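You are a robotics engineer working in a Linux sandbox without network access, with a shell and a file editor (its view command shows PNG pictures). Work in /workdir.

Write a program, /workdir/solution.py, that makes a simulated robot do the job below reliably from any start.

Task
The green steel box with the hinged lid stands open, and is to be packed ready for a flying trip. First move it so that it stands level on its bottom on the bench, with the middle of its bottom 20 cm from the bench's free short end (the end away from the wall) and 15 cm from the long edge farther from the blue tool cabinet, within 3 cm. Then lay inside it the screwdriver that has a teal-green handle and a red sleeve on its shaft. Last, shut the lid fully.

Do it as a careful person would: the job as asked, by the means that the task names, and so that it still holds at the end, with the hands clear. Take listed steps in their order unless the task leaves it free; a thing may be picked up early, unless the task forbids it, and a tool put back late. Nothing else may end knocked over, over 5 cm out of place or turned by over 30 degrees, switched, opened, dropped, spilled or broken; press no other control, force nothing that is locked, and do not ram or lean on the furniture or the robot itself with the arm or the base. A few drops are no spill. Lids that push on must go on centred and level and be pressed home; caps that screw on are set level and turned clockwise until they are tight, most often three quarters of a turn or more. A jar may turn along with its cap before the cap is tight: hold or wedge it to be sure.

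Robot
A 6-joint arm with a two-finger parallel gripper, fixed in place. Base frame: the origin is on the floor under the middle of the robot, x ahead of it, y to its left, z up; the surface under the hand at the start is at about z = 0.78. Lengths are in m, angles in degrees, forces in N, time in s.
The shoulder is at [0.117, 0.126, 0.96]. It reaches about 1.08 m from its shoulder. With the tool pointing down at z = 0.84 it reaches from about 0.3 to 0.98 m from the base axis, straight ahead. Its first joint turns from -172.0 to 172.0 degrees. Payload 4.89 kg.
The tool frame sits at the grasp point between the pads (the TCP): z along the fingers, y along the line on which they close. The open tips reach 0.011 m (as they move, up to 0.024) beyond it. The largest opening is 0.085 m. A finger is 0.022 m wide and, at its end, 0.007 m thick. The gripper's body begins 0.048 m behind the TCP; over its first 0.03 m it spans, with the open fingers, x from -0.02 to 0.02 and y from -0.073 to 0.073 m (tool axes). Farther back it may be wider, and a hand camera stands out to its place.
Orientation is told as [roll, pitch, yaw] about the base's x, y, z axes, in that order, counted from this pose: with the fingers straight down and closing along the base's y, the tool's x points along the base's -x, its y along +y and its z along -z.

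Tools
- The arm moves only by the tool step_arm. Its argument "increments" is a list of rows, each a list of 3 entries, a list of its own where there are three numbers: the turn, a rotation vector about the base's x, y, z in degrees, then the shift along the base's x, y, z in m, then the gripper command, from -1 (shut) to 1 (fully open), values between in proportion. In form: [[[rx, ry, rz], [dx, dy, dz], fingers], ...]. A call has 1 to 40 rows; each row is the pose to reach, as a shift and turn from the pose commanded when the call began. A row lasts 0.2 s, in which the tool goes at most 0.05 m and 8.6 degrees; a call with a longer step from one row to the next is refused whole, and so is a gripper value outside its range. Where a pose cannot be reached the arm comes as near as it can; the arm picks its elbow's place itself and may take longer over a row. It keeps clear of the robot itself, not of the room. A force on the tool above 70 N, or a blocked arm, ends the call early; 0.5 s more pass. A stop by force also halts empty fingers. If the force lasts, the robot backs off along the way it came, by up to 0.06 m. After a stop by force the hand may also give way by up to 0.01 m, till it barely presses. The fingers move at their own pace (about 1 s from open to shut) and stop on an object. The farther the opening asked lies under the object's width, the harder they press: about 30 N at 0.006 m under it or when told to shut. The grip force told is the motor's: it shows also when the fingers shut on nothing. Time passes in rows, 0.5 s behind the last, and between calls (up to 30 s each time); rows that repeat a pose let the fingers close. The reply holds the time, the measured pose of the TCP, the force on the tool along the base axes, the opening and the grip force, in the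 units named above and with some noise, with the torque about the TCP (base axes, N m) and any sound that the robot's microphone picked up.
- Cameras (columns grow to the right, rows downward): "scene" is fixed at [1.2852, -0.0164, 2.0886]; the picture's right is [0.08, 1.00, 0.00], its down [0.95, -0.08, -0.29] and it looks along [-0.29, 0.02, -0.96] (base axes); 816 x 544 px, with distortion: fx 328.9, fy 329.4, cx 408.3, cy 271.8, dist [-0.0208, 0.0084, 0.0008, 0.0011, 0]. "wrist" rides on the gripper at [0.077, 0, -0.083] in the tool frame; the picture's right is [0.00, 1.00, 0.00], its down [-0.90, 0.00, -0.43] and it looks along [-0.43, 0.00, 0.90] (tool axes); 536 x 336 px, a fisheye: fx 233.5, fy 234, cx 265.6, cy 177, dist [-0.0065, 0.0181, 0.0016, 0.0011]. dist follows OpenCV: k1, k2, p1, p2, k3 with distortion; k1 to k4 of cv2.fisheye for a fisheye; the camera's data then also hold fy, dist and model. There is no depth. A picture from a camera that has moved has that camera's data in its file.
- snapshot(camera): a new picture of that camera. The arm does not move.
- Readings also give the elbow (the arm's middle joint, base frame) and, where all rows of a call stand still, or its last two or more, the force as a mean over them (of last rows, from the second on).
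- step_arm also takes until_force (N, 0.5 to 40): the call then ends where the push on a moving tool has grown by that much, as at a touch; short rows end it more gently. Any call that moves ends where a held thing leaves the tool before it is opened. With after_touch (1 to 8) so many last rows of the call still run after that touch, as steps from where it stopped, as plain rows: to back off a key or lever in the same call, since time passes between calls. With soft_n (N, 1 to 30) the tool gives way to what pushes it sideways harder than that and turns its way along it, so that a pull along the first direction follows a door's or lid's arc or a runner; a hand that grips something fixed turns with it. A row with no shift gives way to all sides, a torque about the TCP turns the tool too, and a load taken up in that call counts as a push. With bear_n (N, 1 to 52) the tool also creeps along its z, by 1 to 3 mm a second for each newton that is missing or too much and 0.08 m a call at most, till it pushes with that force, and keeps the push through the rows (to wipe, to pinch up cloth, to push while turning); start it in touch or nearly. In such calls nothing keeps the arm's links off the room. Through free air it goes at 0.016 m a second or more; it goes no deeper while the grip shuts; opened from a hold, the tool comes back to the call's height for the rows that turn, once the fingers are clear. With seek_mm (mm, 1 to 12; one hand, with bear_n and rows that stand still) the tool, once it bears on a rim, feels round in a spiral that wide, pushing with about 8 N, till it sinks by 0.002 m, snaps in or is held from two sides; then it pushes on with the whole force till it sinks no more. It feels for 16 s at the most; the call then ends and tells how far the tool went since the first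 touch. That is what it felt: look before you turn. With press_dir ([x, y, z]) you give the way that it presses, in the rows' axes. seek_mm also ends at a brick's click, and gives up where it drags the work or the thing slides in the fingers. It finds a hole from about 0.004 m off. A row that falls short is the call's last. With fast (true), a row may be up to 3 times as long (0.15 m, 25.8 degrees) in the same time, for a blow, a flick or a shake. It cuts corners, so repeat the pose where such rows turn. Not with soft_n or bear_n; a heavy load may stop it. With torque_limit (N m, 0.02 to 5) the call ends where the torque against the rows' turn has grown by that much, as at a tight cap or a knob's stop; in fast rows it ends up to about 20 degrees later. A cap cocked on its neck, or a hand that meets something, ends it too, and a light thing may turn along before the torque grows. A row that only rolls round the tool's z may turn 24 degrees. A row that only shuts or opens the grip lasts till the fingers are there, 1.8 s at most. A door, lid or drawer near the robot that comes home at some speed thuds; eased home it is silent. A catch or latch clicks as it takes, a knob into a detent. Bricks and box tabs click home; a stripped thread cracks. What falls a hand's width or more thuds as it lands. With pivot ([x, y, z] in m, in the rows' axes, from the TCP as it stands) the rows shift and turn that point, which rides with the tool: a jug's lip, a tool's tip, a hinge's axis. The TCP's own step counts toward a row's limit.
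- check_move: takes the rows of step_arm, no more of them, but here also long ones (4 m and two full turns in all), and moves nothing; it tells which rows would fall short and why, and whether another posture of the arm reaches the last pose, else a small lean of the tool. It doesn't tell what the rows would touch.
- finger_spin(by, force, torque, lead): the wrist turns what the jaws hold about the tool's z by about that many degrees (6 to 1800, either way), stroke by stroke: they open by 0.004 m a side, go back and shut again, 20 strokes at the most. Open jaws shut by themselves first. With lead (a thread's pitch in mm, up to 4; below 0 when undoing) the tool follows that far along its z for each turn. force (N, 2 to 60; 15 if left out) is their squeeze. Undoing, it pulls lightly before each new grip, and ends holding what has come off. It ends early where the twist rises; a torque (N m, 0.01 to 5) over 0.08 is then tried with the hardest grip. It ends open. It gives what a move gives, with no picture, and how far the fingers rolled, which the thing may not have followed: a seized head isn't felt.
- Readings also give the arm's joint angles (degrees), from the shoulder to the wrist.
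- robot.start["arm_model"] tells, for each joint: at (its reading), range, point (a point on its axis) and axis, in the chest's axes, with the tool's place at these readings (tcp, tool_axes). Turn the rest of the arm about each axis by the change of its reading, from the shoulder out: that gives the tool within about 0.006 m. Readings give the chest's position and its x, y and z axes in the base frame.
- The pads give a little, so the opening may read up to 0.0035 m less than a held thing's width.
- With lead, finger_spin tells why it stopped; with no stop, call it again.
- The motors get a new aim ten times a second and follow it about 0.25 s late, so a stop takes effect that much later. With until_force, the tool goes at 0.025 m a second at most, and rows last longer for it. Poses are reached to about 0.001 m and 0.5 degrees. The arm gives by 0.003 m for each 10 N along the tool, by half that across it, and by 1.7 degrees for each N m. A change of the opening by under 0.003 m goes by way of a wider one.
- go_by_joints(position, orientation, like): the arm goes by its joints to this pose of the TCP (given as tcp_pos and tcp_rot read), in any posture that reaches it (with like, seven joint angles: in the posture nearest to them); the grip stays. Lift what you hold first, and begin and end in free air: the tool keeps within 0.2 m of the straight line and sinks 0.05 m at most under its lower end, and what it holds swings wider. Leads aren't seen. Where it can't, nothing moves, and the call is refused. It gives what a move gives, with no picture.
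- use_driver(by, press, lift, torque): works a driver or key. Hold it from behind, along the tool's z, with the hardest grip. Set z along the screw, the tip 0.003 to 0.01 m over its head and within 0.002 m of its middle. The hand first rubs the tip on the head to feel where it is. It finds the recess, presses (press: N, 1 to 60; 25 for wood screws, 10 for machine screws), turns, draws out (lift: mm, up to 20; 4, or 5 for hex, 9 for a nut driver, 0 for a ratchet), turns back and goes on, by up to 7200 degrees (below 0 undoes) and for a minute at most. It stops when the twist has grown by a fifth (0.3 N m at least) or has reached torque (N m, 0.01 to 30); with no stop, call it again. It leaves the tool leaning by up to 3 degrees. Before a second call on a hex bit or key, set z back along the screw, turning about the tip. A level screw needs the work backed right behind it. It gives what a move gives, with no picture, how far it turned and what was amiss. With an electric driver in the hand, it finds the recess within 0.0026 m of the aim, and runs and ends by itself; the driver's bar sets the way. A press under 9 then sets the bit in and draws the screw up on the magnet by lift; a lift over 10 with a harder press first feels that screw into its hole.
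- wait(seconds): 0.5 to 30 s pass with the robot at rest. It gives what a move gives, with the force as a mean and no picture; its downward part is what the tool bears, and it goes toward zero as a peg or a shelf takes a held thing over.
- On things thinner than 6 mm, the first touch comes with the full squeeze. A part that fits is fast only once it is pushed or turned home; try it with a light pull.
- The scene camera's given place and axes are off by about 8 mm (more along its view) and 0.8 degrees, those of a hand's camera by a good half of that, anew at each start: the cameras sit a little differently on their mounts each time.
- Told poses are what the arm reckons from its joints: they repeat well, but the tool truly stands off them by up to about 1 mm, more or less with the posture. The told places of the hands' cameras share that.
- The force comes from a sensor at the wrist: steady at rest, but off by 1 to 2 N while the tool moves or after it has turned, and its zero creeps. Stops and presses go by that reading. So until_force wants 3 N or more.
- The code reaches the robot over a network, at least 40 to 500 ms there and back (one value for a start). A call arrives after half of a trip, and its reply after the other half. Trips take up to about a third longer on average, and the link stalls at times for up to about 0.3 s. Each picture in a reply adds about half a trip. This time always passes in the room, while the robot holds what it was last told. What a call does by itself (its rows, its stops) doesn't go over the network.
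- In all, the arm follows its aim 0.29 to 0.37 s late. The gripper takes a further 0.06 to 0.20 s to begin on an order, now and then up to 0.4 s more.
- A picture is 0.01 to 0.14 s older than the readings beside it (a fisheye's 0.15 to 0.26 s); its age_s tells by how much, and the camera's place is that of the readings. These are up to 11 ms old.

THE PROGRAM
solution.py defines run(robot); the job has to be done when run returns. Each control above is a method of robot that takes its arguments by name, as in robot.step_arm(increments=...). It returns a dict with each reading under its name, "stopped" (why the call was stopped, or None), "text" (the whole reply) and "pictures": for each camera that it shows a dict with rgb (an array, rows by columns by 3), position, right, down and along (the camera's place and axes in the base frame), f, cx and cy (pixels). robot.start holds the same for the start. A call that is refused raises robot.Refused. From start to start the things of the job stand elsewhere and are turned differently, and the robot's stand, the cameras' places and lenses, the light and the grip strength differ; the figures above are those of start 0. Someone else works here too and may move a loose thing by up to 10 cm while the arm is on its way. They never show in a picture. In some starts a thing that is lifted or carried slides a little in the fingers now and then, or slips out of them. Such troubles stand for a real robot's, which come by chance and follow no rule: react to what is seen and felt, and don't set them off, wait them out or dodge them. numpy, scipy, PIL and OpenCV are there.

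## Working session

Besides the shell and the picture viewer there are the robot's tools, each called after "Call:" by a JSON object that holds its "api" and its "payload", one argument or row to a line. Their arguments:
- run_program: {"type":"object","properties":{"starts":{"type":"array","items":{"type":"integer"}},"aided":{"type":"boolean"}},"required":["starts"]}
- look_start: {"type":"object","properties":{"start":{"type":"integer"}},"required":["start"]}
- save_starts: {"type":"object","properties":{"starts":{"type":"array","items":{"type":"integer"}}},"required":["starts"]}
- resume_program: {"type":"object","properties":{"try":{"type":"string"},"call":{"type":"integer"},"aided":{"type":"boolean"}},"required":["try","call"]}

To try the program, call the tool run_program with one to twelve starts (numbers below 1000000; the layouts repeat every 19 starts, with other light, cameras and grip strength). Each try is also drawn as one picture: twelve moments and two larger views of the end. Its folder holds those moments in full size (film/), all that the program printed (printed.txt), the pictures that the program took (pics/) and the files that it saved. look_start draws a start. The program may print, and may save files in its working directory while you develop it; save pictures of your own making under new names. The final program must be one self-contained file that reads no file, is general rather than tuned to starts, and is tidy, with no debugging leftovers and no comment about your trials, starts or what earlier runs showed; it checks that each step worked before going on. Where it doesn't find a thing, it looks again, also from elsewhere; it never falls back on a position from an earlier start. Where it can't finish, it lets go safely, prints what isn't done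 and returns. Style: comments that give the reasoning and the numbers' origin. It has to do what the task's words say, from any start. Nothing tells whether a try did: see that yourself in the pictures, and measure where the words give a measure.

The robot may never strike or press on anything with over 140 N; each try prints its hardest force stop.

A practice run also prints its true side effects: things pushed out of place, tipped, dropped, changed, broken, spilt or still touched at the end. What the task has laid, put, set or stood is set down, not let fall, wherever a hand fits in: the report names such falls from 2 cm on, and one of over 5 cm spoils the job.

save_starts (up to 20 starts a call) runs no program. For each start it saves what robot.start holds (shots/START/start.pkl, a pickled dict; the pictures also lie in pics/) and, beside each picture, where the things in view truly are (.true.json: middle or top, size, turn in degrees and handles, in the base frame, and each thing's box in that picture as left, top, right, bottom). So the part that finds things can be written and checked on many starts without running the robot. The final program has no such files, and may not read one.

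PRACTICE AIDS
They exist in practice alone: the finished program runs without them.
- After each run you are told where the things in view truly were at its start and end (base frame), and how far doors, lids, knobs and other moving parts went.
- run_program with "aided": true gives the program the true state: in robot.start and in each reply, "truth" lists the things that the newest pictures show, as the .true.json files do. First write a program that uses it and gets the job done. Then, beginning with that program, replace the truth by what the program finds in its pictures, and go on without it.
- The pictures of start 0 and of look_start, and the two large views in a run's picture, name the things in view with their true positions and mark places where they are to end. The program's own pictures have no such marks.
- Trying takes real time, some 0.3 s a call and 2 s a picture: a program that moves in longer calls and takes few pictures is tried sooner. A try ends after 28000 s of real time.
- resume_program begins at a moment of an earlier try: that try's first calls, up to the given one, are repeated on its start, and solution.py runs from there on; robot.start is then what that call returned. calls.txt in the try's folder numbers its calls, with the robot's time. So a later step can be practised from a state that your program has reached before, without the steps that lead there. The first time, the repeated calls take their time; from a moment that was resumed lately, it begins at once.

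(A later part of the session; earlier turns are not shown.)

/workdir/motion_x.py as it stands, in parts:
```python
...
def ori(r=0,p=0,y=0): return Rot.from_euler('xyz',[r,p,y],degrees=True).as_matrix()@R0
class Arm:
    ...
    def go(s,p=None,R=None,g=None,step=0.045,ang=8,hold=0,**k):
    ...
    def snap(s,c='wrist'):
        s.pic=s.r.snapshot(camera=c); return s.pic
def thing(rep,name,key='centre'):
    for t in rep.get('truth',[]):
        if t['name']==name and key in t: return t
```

```bash
cd /workdir; cut -c1-330 runs/004_start0/printed.txt | head -60; ls runs/004_start0 runs/004_start0/pics; cat runs/004_start0/calls.txt | cut -c1-150 | head -40
```

```text
{'time_s': 3.2, 'tcp_pos': [0.6197, 0.4008, 1.0996], 'tcp_rot': [-0.2, 0.0, 0.0], 'force': [-0.1, -0.6, -0.1], 'torque': [0.07, -0.04, -0.01], 'opening': 0.085, 'gripper_force': 0.0, 'stopped': None} []
time_s: 3.2
tcp_pos: [0.6197, 0.4008, 1.0996]
tcp_rot: [-0.2, 0.0, 0.0]
force: [-0.1, -0.6, -0.1]
torque: [0.07, -0.04, -0.01]
opening: 0.085
gripper_force: 0.0
joint angles: [24.4, 25.6, 0.0, 64.6, 90.1, 90.2, 24.4]
elbow: [0.2239, 0.082, 1.3432]
joints allow a turn about the tool's z of: [150.0, -200.0]
chest position: [0.0001, -0.0001, 0.9601]
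chest axes: [[1.0, 0.0001, 0.0], [-0.0001, 1.0, 0.0001], [0.0, -0.0001, 1.0]]
dict_keys(['stopped', 'text', 'taken', 'truth', 'pictures'])
{'time_s': 6.0, 'tcp_pos': [0.5921, 0.4166, 0.9505], 'tcp_rot': [0.1, 0.2, 76.9], 'force': [-2.0, -0.2, 0.4], 'torque': [0.08, -0.25, -0.04], 'opening': 0.085, 'gripper_force': 0.1, 'stopped': None} []
{'time_s': 8.1, 'tcp_pos': [0.5919, 0.4168, 0.8605], 'tcp_rot': [0.1, -0.4, 77.3], 'force': [-2.5, 0.1, -0.2], 'torque': [0.03, -0.31, -0.06], 'opening': 0.0335, 'gripper_force': 0.1, 'stopped': None} []
{'time_s': 10.1, 'tcp_pos': [0.5919, 0.4168, 1.0996], 'tcp_rot': [0.0, 0.4, 76.7], 'force': [-2.2, -0.4, -0.4], 'torque': [0.11, -0.28, -0.06], 'opening': 0.085, 'gripper_force': 0.1, 'stopped': None} []
{'time_s': 13.2, 'tcp_pos': [0.7322, -0.0743, 1.1002], 'tcp_rot': [0.1, 0.0, -0.1], 'force': [0.2, 0.1, 0.3], 'torque': [0.0, 0.04, -0.02], 'opening': 0.085, 'gripper_force': 0.1, 'stopped': None} []
{'time_s': 16.5, 'tcp_pos': [0.6277, -0.074, 1.0503], 'tcp_rot': [-0.1, -0.1, 90.3], 'force': [-2.1, -0.2, -0.1], 'torque': [0.08, -0.25, -0.06], 'opening': 0.085, 'gripper_force': 0.1, 'stopped': None} []
{'time_s': 18.1, 'tcp_pos': [0.6287, -0.0738, 0.8994], 'tcp_rot': [0.1, -0.1, 90.2], 'force': [-2.3, 0.3, -0.6], 'torque': [0.02, -0.28, -0.06], 'opening': 0.0382, 'gripper_force': 0.0, 'stopped': None} []
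{'time_s': 21.3, 'tcp_pos': [0.6276, -0.0734, 0.8397], 'tcp_rot': [0.0, -0.1, 89.7], 'force': [-0.1, 0.0, 0.5], 'torque': [0.0, -0.02, -0.01], 'opening': 0.0382, 'gripper_force': 0.1, 'stopped': None} []
{'time_s': 23.0, 'tcp_pos': [0.6277, -0.0733, 0.8398], 'tcp_rot': [-0.1, -0.1, 90.0], 'force': [0.3, 0.0, 0.3], 'torque': [0.22, -0.05, 0.18], 'opening': 0.0031, 'gripper_force': 26.2, 'stopped': None} []
{'time_s': 24.5, 'tcp_pos': [0.6277, -0.0733, 0.8398], 'tcp_rot': [0.0, -0.1, 90.0], 'force': [0.8, 0.6, 0.6], 'torque': [-0.18, 0.04, 0.1], 'opening': 0.0031, 'gripper_force': 25.7, 'stopped': None} []
time_s: 24.5
tcp_pos: [0.6277, -0.0733, 0.8398]
tcp_rot: [0.0, -0.1, 90.0]
force: [0.8, 0.6, 0.6]
mean force: [0.38, 0.61, 0.34]
torque: [-0.18, 0.04, 0.1]
opening: 0.0031
gripper_force: 25.7
joint angles: [-20.9, 23.6, 0.0, 109.5, 133.1, 89.9, -110.9]
elbow: [0.221, -0.054, 1.35]
joints allow a turn about the tool's z of: [280.0, -60.0]
chest position: [0.0001, -0.0001, 0.9601]
chest axes: [[1.0, 0.0, 0.0], [0.0, 1.0, 0.0], [0.0, 0.0, 1.0]]
{'time_s': 26.0, 'tcp_pos': [0.6276, -0.0732, 0.8455], 'tcp_rot': [0.9, -0.1, 89.7], 'force': [-0.4, 0.0, -6.1], 'torque': [0.12, 0.45, -0.01], 'opening': 0.0031, 'gripper_force': 25.9, 'stopped': None} []
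{'name': 'steel battery box', 'centre': [0.731, -0.106, 0.82], 'size': [0.21, 0.14, 0.075], 'yaw': 0.0, 'tilt': 2, 'foot_top_z': [0.78, 0.861]} {'name': 'battery box lid', 'centre': [0.734, -0.012, 0.93], 'handles': [[0.735, 0.025, 0.964]], 'moves': 'turns', 'axis': [-1.0, 0.0, 0.03], 'pivot': [0.732, -0.034, 0.859], 'now': 105.
{'time_s': 27.8, 'tcp_pos': [0.6276, -0.073, 0.8555], 'tcp_rot': [0.1, -0.1, 89.7], 'force': [0.5, 0.3, -7.2], 'torque': [0.04, 0.78, -0.03], 'opening': 0.0031, 'gripper_force': 26.0, 'stopped': None} []
{'name': 'steel battery box', 'centre': [0.731, -0.106, 0.831], 'size': [0.21, 0.14, 0.075], 'yaw': 0.0, 'tilt': 1, 'foot_top_z': [0.792, 0.871]} {'name': 'battery box lid', 'centre': [0.733, -0.012, 0.941], 'handles': [[0.734, 0.025, 0.975]], 'moves': 'turns', 'axis': [-1.0, 0.0, 0.02], 'pivot': [0.732, -0.034, 0.87], 'now': 10
{'time_s': 29.4, 'tcp_pos': [0.6268, -0.0733, 0.8634], 'tcp_rot': [0.1, -0.1, 89.7], 'force': [-0.1, -0.2, -7.2], 'torque': [0.1, 0.72, -0.02], 'opening': 0.0031, 'gripper_force': 25.9, 'stopped': None} []
{'name': 'steel battery box', 'centre': [0.73, -0.106, 0.839], 'size': [0.21, 0.14, 0.075], 'yaw': 0.0, 'tilt': 1, 'foot_top_z': [0.8, 0.879]} {'name': 'battery box lid', 'centre': [0.733, -0.012, 0.949], 'handles': [[0.733, 0.025, 0.983]], 'moves': 'turns', 'axis': [-1.0, 0.0, 0.02], 'pivot': [0.731, -0.034, 0.878], 'now': 105.
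{'time_s': 31.1, 'tcp_pos': [0.6276, -0.0733, 0.872], 'tcp_rot': [0.1, -0.1, 89.7], 'force': [-0.4, 0.1, -7.0], 'torque': [0.07, 0.7, -0.02], 'opening': 0.0031, 'gripper_force': 26.0, 'stopped': None} []
{'name': 'steel battery box', 'centre': [0.731, -0.106, 0.848], 'size': [0.21, 0.14, 0.075], 'yaw': 0.0, 'tilt': 1, 'foot_top_z': [0.809, 0.887]} {'name': 'battery box lid', 'centre': [0.733, -0.013, 0.957], 'handles': [[0.734, 0.025, 0.991]], 'moves': 'turns', 'axis': [-1.0, 0.0, 0.02], 'pivot': [0.732, -0.034, 0.887], 'now': 1
{'time_s': 33.9, 'tcp_pos': [0.6279, -0.0742, 0.8408], 'tcp_rot': [-0.4, -0.1, 89.7], 'force': [0.2, 0.8, -5.6], 'torque': [-0.01, 0.47, 0.06], 'opening': 0.0031, 'gripper_force': 25.6, 'stopped': None} []
{'time_s': 35.8, 'tcp_pos': [0.578, -0.074, 0.841], 'tcp_rot': [-0.3, -0.1, 89.7], 'force': [0.9, 0.4, -5.6], 'torque': [0.09, 0.61, 0.02], 'opening': 0.0027, 'gripper_force': 25.9, 'stopped': None} []
{'name': 'steel battery box', 'centre': [0.682, -0.107, 0.818], 'size': [0.21, 0.14, 0.075], 'yaw': 0.0, 'tilt': 0, 'foot_top_z': [0.78, 0.857]}
{'time_s': 37.4, 'tcp_pos': [0.5779, -0.0345, 0.8412], 'tcp_rot': [-0.2, -0.1, 89.8], 'force': [0.3, 0.4, -5.2], 'torque': [-0.07, 0.38, 0.04], 'opening': 0.0027, 'gripper_force': 26.0, 'stopped': None} []
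{'name': 'steel battery box', 'centre': [0.682, -0.067, 0.818], 'size': [0.21, 0.14, 0.075], 'yaw': 0.0, 'tilt': 0, 'foot_top_z': [0.78, 0.857]}
{'time_s': 39.0, 'tcp_pos': [0.5778, -0.0345, 0.8408], 'tcp_rot': [-0.3, -0.1, 89.8], 'force': [0.1, -0.3, 0.6], 'torque': [0.03, 0.0, -0.02], 'opening': 0.0378, 'gripper_force': 0.1, 'stopped': None} []
{'time_s': 40.9, 'tcp_pos': [0.5776, -0.0341, 1.0411], 'tcp_rot': [-0.2, -0.1, 89.8], 'force': [-0.3, 0.0, 0.2], 'torque': [0.02, -0.04, -0.04], 'opening': 0.0378, 'gripper_force': 0.0, 'stopped': None} []
{'name': 'steel battery box', 'centre': [0.682, -0.067, 0.817], 'size': [0.21, 0.14, 0.075], 'yaw': 0.0, 'tilt': 0, 'foot_top_z': [0.78, 0.855]}
runs/004_start0:
calls.txt
film
film.png
pics
printed.txt
solution.py

runs/004_start0/pics:
000_scene.json
000_scene.png
000_wrist.json
000_wrist.png
002_wrist.json
002_wrist.png
005_wrist.json
005_wrist.png
007_wrist.json
007_wrist.png
011_wrist.json
011_wrist.png
013_wrist.json
013_wrist.png
015_wrist.json
015_wrist.png
021_scene.json
021_scene.png
023_scene.json
023_scene.png
025_scene.json
025_scene.png
027_scene.json
027_scene.png
030_scene.json
030_scene.png
032_scene.json
032_scene.png
035_scene.json
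035_scene.png
1 3.2 s step_arm
2 3.3 s snapshot
3 6.0 s step_arm
4 6.1 s snapshot
5 8.1 s step_arm
6 8.2 s snapshot
7 10.1 s step_arm
8 13.2 s step_arm
9 13.3 s snapshot
10 16.5 s step_arm
11 16.6 s snapshot
12 18.1 s step_arm
13 18.2 s snapshot
14 21.3 s step_arm
15 23.0 s step_arm
16 24.5 s step_arm
17 26.0 s step_arm
18 26.1 s snapshot
19 27.8 s step_arm
20 27.8 s snapshot
21 29.4 s step_arm
22 29.5 s snapshot
23 31.1 s step_arm
24 31.1 s snapshot
25 33.9 s step_arm
26 35.8 s step_arm
27 35.9 s snapshot
28 37.4 s step_arm
29 37.5 s snapshot
30 39.0 s step_arm
31 40.9 s step_arm
32 41.1 s snapshot
```

View /workdir/runs/004_start0/film.png

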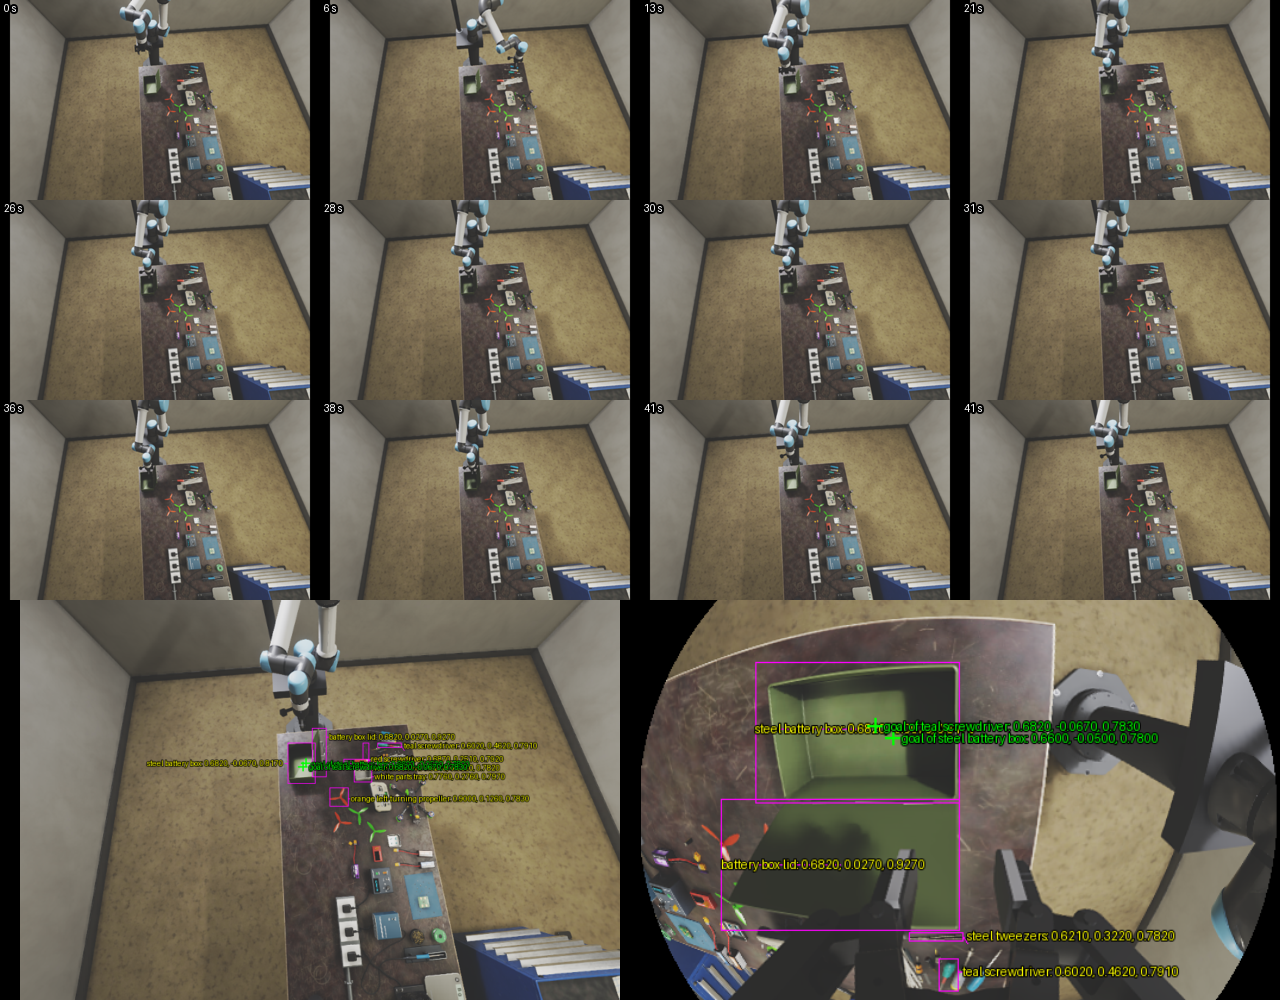

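```bash
cd /workdir; cat > mont.py <<'E'
import sys,cv2,numpy as np,os
def mont(files,out,cols=2,scale=1.5):
    ims=[]
    for f in files:
        m=cv2.imread(f) if isinstance(f,str) else f
        m=cv2.resize(m,None,fx=scale,fy=scale,interpolation=cv2.INTER_CUBIC)
        if isinstance(f,str): cv2.putText(m,f.split('/')[1][:12]+' '+os.path.basename(f)[:9],(5,20),0,0.6,(0,255,255),2)
        ims.append(m)
    h=max(m.shape[0] for m in ims); w=max(m.shape[1] for m in ims); rows=(len(ims)+cols-1)//cols
    o=np.zeros((rows*h,cols*w,3),np.uint8)
    for i,m in enumerate(ims): o[i//cols*h:i//cols*h+m.shape[0],i%cols*w:i%cols*w+m.shape[1]]=m
    cv2.imwrite(out,o)
if __name__=='__main__':
    mont(sys.argv[3:],'pics/m.png',int(sys.argv[1]),float(sys.argv[2]))
E
python3 mont.py 2 1.5 runs/004_start0/pics/0{02,05,07,11,13,15}_wrist.png; cat runs/004_start0/pics/013_wrist.json
```

```text
{"position": [0.6277, -0.1505, 1.1329], "right": [-1.0, -0.0045, -0.0009], "down": [-0.0044, 0.902, 0.4317], "along": [-0.0011, 0.4317, -0.902], "f": 233.5, "cx": 265.6, "cy": 177.0, "fy": 234.0, "dist": [-0.0065, 0.0181, 0.0016, 0.0011], "model": "fisheye", "age_s": 0.162}
```

View /workdir/pics/m.png

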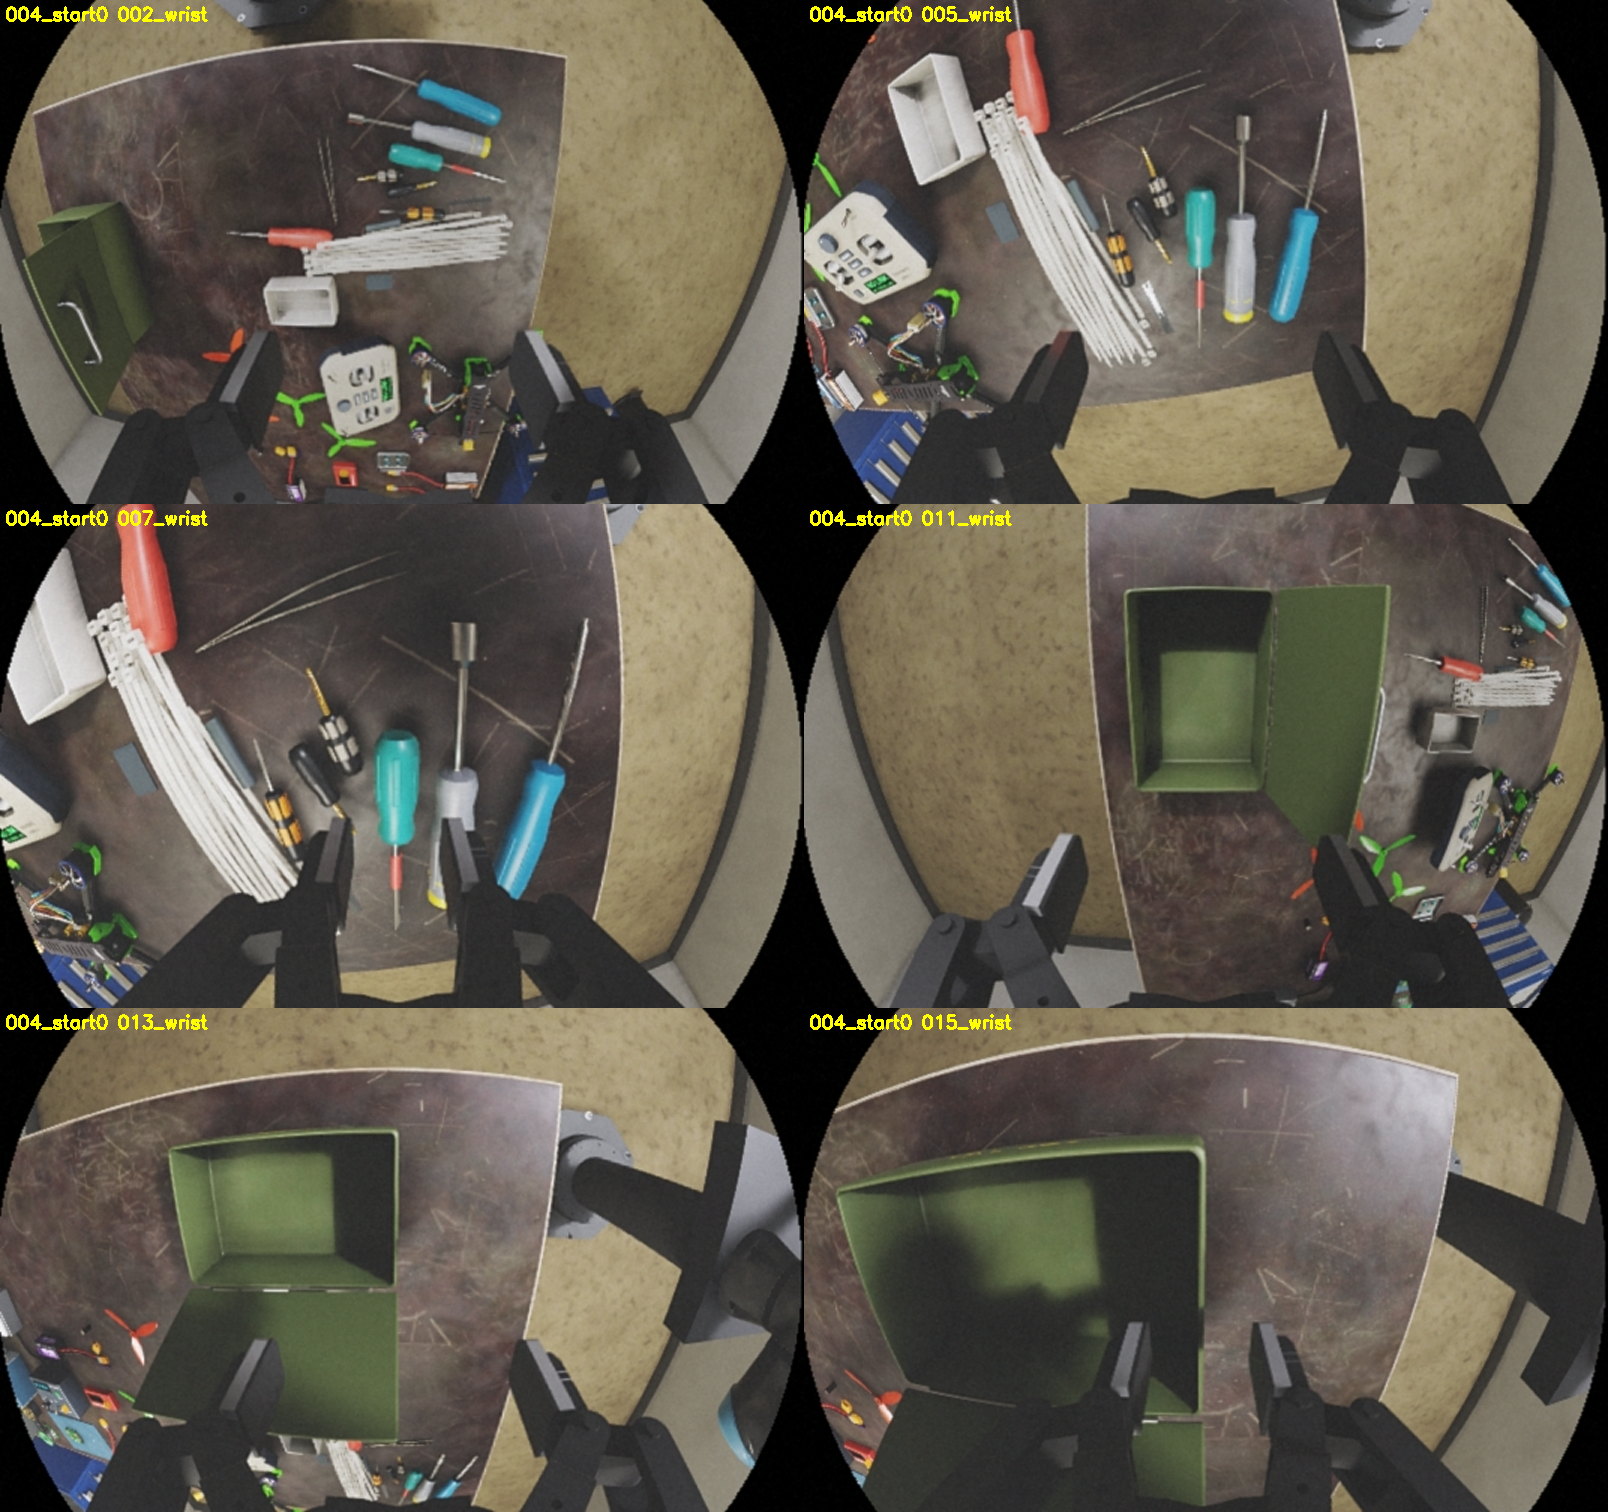

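```bash
cd /workdir; cat > geo_x.py <<'E'
import numpy as np,cv2,json
def load(path):
    c=json.load(open(path.replace('.png','.json'))); c['rgb']=cv2.imread(path)[...,::-1].copy()
    for k in('position','right','down','along','dist'): c[k]=np.array(c[k],float)
    return c
def proj(c,P):
    P=np.asarray(P,float); d=P-c['position']; X=d@c['right'];Y=d@c['down'];Z=d@c['along']
    if c['model']=='fisheye':
        r=np.hypot(X,Y); th=np.arctan2(r,Z); k=c['dist']; td=th*(1+k[0]*th**2+k[1]*th**4+k[2]*th**6+k[3]*th**8)
        s=td/np.maximum(r,1e-9); return np.stack([c['cx']+c['f']*X*s,c['cy']+c['fy']*Y*s],-1)
    x=X/Z;y=Y/Z;r2=x*x+y*y;k1,k2,p1,p2,k3=c['dist'];g=1+k1*r2+k2*r2**2+k3*r2**3
    return np.stack([c['cx']+c['f']*(x*g+2*p1*x*y+p2*(r2+2*x*x)),c['cy']+c['fy']*(y*g+p1*(r2+2*y*y)+2*p2*x*y)],-1)
def poly(im,c,pts,col,sc=1,closed=True):
    pts=np.array(pts,float); n=len(pts)
    for i in range(n if closed else n-1):
        a,b=pts[i],pts[(i+1)%n]; q=(proj(c,a+np.linspace(0,1,20)[:,None]*(b-a))+.5)*sc-.5
        cv2.polylines(im,[np.round(q*16).astype(np.int32)],False,col,1,cv2.LINE_AA,4)
def rim(x,y,z=0.855): return [[x-.105,y-.07,z],[x+.105,y-.07,z],[x+.105,y+.07,z],[x-.105,y+.07,z]]
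E
python3 -c "
from geo_x import *
from mont import mont
o=[]
for n in ('011','013','015'):
    c=load(f'runs/004_start0/pics/{n}_wrist.png'); im=cv2.resize(c['rgb'][...,::-1],None,fx=1.5,fy=1.5)
    poly(im,c,rim(.732,-.074),(255,0,255),1.5); poly(im,c,rim(.732,-.106),(0,255,255),1.5); o.append(im)
import glob
fs=sorted(glob.glob('runs/004_start0/film/*')); print(fs)
o.append(np.hstack([cv2.resize(cv2.imread(f)[140:290,330:430],None,fx=2.6,fy=2.6) for f in fs[2:5]]))
mont(o,'pics/m.png',2,1)
"
```

```text
['runs/004_start0/film/00_0s.png', 'runs/004_start0/film/01_6s.png', 'runs/004_start0/film/02_13s.png', 'runs/004_start0/film/03_21s.png', 'runs/004_start0/film/04_26s.png', 'runs/004_start0/film/05_28s.png', 'runs/004_start0/film/06_30s.png', 'runs/004_start0/film/07_31s.png', 'runs/004_start0/film/08_36s.png', 'runs/004_start0/film/09_38s.png', 'runs/004_start0/film/10_41s.png', 'runs/004_start0/film/11_41s.png']
```

View /workdir/pics/m.png

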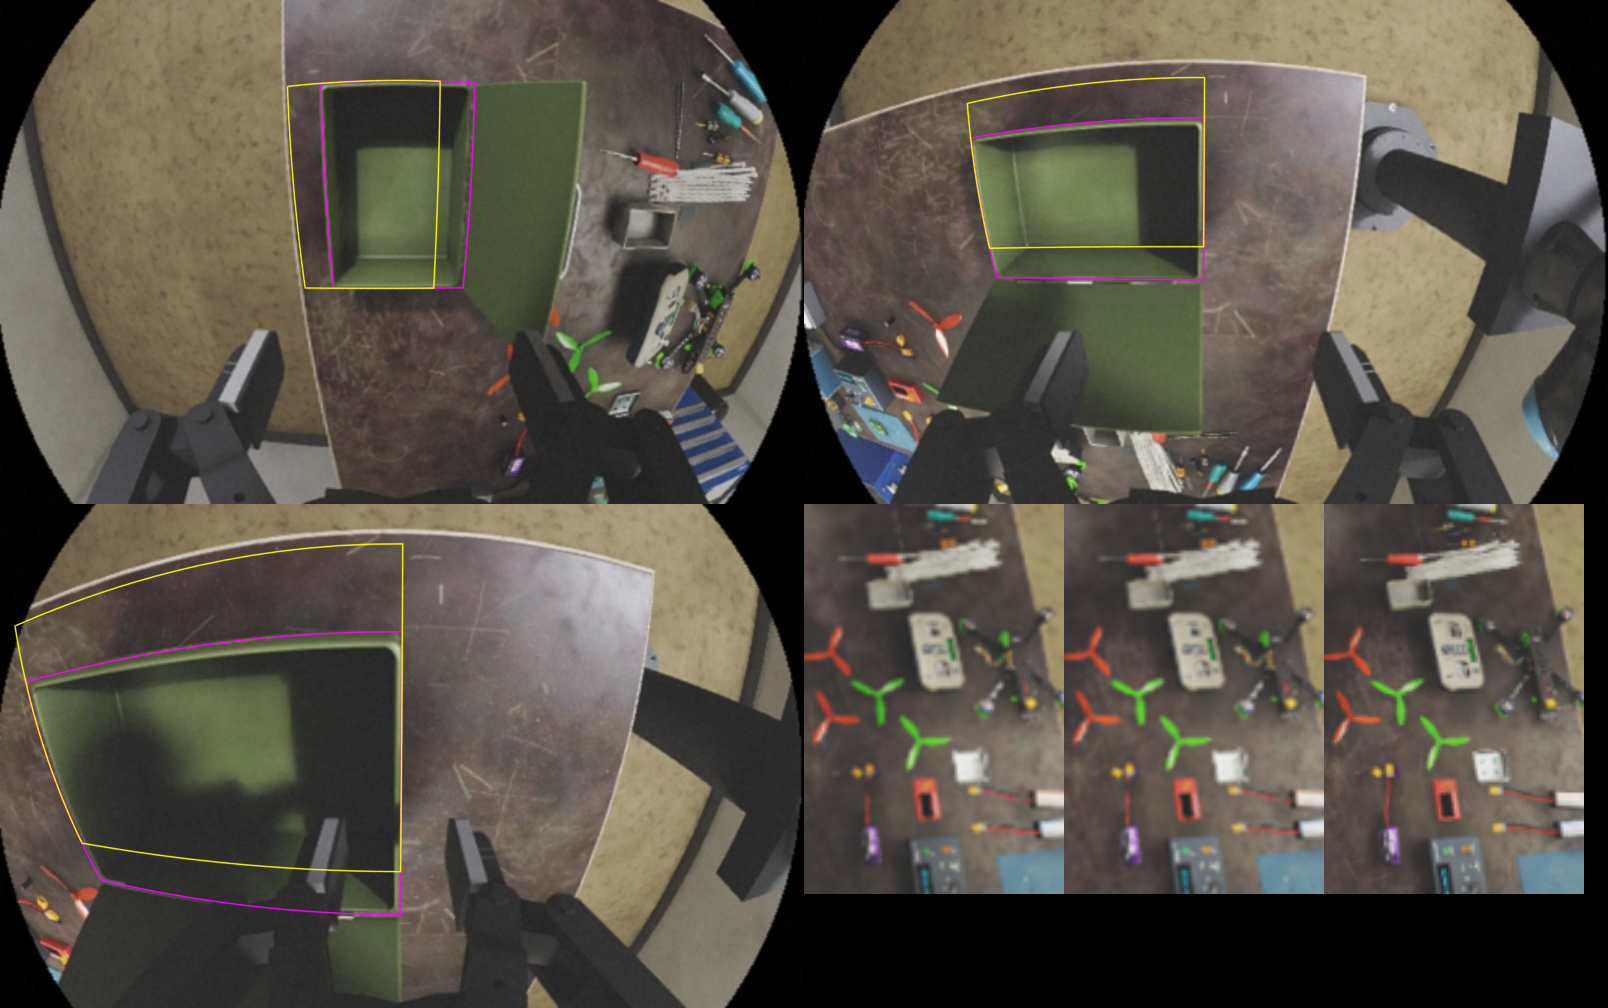

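```bash
cd /workdir; python3 -c "
import cv2,glob,numpy as np
fs=sorted(glob.glob('runs/004_start0/film/*')); print(cv2.imread(fs[0]).shape)
cv2.imwrite('pics/m.png',np.hstack([cv2.resize(cv2.imread(f)[110:220,250:330],None,fx=4,fy=4,interpolation=cv2.INTER_CUBIC) for f in fs[2:6]]))
"
```

```text
(400, 640, 3)
```

View /workdir/pics/m.png

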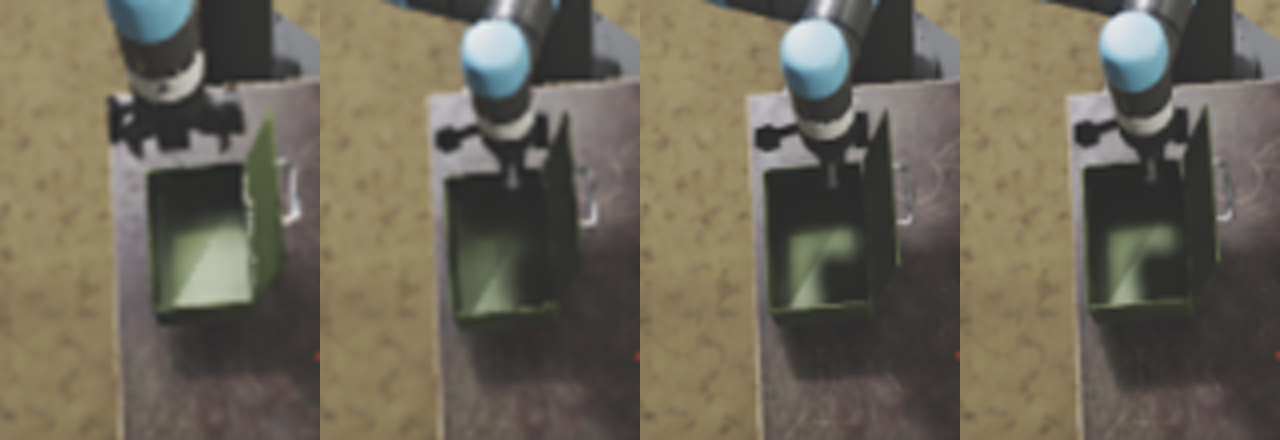

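```bash
cd /workdir; cat motion_x.py > solution.py; cat >> solution.py <<'E'
def run(robot):
    a=Arm(robot)
    def T(n,k='centre',c='wrist'):
        a.snap(c); t=thing(a.pic,n,k); print('   ',t); return t
    sd=np.array(thing(robot.start,'teal screwdriver')['centre'])
    a.go([0.62,0.40,1.10],ori())
    for it in range(2):
        t=T('teal screwdriver'); sd=np.array(t['centre']); yaw=t['yaw']; u=np.array([math.cos(math.radians(yaw)),math.sin(math.radians(yaw)),0])
        g=sd-0.045*u
        a.go([g[0],g[1],0.86],ori(0,0,yaw),g=-0.25,hold=3)
        a.go([g[0],g[1],0.835],ori(0,0,yaw),until_force=6)
    T('teal screwdriver')
    a.go([g[0],g[1],0.805],ori(0,0,yaw),until_force=6); print(a.last['text'])
    T('teal screwdriver')
    a.go(g=-1); T('teal screwdriver')
    a.go(a.p+[0,0,0.05],step=0.01,hold=3); T('teal screwdriver')
    a.go(a.p+[0,0,0.2])
    b=np.array(T('steel battery box',c='scene')['centre'])
    a.go([b[0]-0.045,b[1],1.06],ori(0,0,0)); b=np.array(T('steel battery box')['centre']); T('teal screwdriver')
    a.go([b[0]-0.045,b[1],0.9],ori(0,0,0)); b=np.array(T('steel battery box')['centre'])
    a.go([b[0]-0.045,b[1],0.80],ori(0,0,0),until_force=5); print(a.last['text']); T('teal screwdriver')
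    a.go(g=-0.2); T('teal screwdriver')
    a.go(a.p+[0,0,0.25]); T('teal screwdriver')
    l=T('battery box lid'); pv=np.array(l['pivot'])
    def arc(th,r): return pv+r*np.array([0,-math.cos(math.radians(th)),math.sin(math.radians(th))])
    a.go(arc(105,0.2),ori(),g=0.2); T('battery box lid')
    a.go(arc(105,0.14),ori(),until_force=5); T('battery box lid')
    for th in range(95,55,-10):
        a.go(arc(th,0.14),step=0.005,hold=3); T('battery box lid'); print(a.last['text'].split('\n')[4])
    a.go(a.p+[0,0,0.1],step=0.01,hold=3); print(a.last['text']); T('battery box lid')
E
```

```text
(no output)
```

Call:
{"api": "run_program", "payload": {
  "starts": [7],
  "aided": true
}}

```text
start 7: the program ran to its end; ended at 68 s after 42 calls; force stops 0; side effects: none; picture: runs/005_start7/film.png
truly, at the start (base frame, m): steel battery box middle [0.728, -0.026, 0.817], turned 0.0 degrees; bare bench edge top [1.08, -0.075, 0.78], turned 180.0 degrees; teal screwdriver middle [0.602, 0.462, 0.791], turned 77.0 degrees; steel battery box top [0.728, -0.026, 0.783], turned 0.0 degrees; battery box lid middle [0.728, 0.067, 0.927], turned to 105.0 degrees (shut 0.0, open 105.0)
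truly, at the end (base frame, m): steel battery box middle [0.728, -0.026, 0.817], turned 0.0 degrees; bare bench edge top [1.08, -0.075, 0.78], turned 180.0 degrees; teal screwdriver middle [0.602, 0.462, 0.791], turned 78.0 degrees; steel battery box top [0.728, -0.026, 0.783], turned 0.0 degrees; battery box lid middle [0.728, 0.023, 0.927], turned to 70.3 degrees (shut 0.0, open 105.0); orange left-turning propeller middle [0.9, 0.125, 0.783], turned -81.0 degrees; white parts tray middle [0.776, 0.276, 0.797], turned -178.0 degrees; red screwdriver middle [0.687, 0.25, 0.792], turned -95.0 degrees; orange right-turning propeller middle [1.042, 0.11, 0.783], turned -44.0 degrees
truly, parts that move: battery box lid turns from 0 (shut) to 105 (open) degrees: 105 at the start, 70.3 to 105 on the way, 70.3 at the end; transmitter model wheel turns from 0 (shut) to 360 (open) degrees: -0 at the start, -0 to -0 on the way, -0 at the end; roll stick turns from 0 (shut) to 22 (open) degrees: -0 at the start, -0 to -0 on the way, -0 at the end; pitch stick turns from 0 (shut) to 24 (open) degrees: -0.1 at the start, -0.1 to -0.1 on the way, -0.1 at the end; transmitter select key slides from 0 (shut) to 1 (open) mm: -0 at the start, -0 to -0 on the way, -0 at the end; transmitter back key slides from 0 (shut) to 1 (open) mm: -0 at the start, -0 to -0 on the way, -0 at the end; beeper switch turns from -16 (shut) to 16 (open) degrees: -16 at the start, -16 to -16 on the way, -16 at the end
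orce': 0.5, 'stopped': None} []
    {'name': 'battery box lid', 'centre': [0.728, 0.066, 0.927], 'handles': [[0.728, 0.102, 0.962]], 'moves': 'turns', 'axis': [-1.0, 0.0, 0.0], 'pivot': [0.728, 0.045, 0.856], 'now': 103.7, 'shut_open': [0.0, 105.0]}
mean force: [0.13, 0.78, 0.0]
{'time_s': 56.1, 'tcp_pos': [0.7282, 0.033, 0.995], 'tcp_rot': [0.1, 0.1, -0.2], 'force': [-0.5, -0.1, 0.4], 'torque': [0.04, -0.06, 0.01], 'opening': 0.0508, 'gripper_force': 0.1, 'stopped': None} []
    {'name': 'battery box lid', 'centre': [0.728, 0.053, 0.93], 'handles': [[0.728, 0.083, 0.97]], 'moves': 'turns', 'axis': [-1.0, 0.0, 0.0], 'pivot': [0.728, 0.045, 0.856], 'now': 93.7, 'shut_open': [0.0, 105.0]}
mean force: [-0.33, 0.26, 0.46]
{'time_s': 59.4, 'tcp_pos': [0.7281, 0.0085, 0.9914], 'tcp_rot': [0.1, 0.1, -0.2], 'force': [-0.3, -0.4, 0.0], 'torque': [0.07, -0.04, -0.01], 'opening': 0.0508, 'gripper_force': 0.1, 'stopped': None} []
    {'name': 'battery box lid', 'centre': [0.728, 0.038, 0.93], 'handles': [[0.728, 0.059, 0.975]], 'moves': 'turns', 'axis': [-1.0, 0.0, 0.0], 'pivot': [0.728, 0.045, 0.856], 'now': 82.3, 'shut_open': [0.0, 105.0]}
mean force: [-0.18, 0.0, 0.09]
{'time_s': 62.6, 'tcp_pos': [0.728, -0.0138, 0.9827], 'tcp_rot': [0.1, 0.1, -0.2], 'force': [-0.3, 0.4, 0.1], 'torque': [-0.06, -0.03, 0.0], 'opening': 0.0508, 'gripper_force': 0.1, 'stopped': None} []
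    {'name': 'battery box lid', 'centre': [0.728, 0.023, 0.927], 'handles': [[0.728, 0.034, 0.976]], 'moves': 'turns', 'axis': [-1.0, 0.0, 0.0], 'pivot': [0.728, 0.045, 0.856], 'now': 70.3, 'shut_open': [0.0, 105.0]}
mean force: [-0.01, -0.04, 0.04]
{'time_s': 66.9, 'tcp_pos': [0.7275, -0.0137, 1.0828], 'tcp_rot': [0.1, 0.1, -0.2], 'force': [-0.2, -0.3, -0.1], 'torque': [0.04, -0.03, 0.0], 'opening': 0.0508, 'gripper_force': 0.0, 'stopped': None} []
time_s: 66.9
tcp_pos: [0.7275, -0.0137, 1.0828]
tcp_rot: [0.1, 0.1, -0.2]
force: [-0.2, -0.3, -0.1]
mean force: [-0.25, -0.17, -0.02]
torque: [0.04, -0.03, 0.0]
opening: 0.0508
gripper_force: 0.0
joint angles: [-12.8, 22.6, 0.0, 71.3, 93.8, 89.9, -12.6]
elbow: [0.221, -0.029, 1.352]
joints allow a turn about the tool's z of: [180.0, -160.0]
chest position: [0.0001, 0.0001, 0.9601]
chest axes: [[1.0, 0.0, 0.0], [0.0, 1.0, 0.0], [0.0, 0.0, 1.0]]
    {'name': 'battery box lid', 'centre': [0.728, 0.023, 0.927], 'handles': [[0.728, 0.034, 0.976]], 'moves': 'turns', 'axis': [-1.0, 0.0, 0.0], 'pivot': [0.728, 0.045, 0.856], 'now': 70.3, 'shut_open': [0.0, 105.0]}
```

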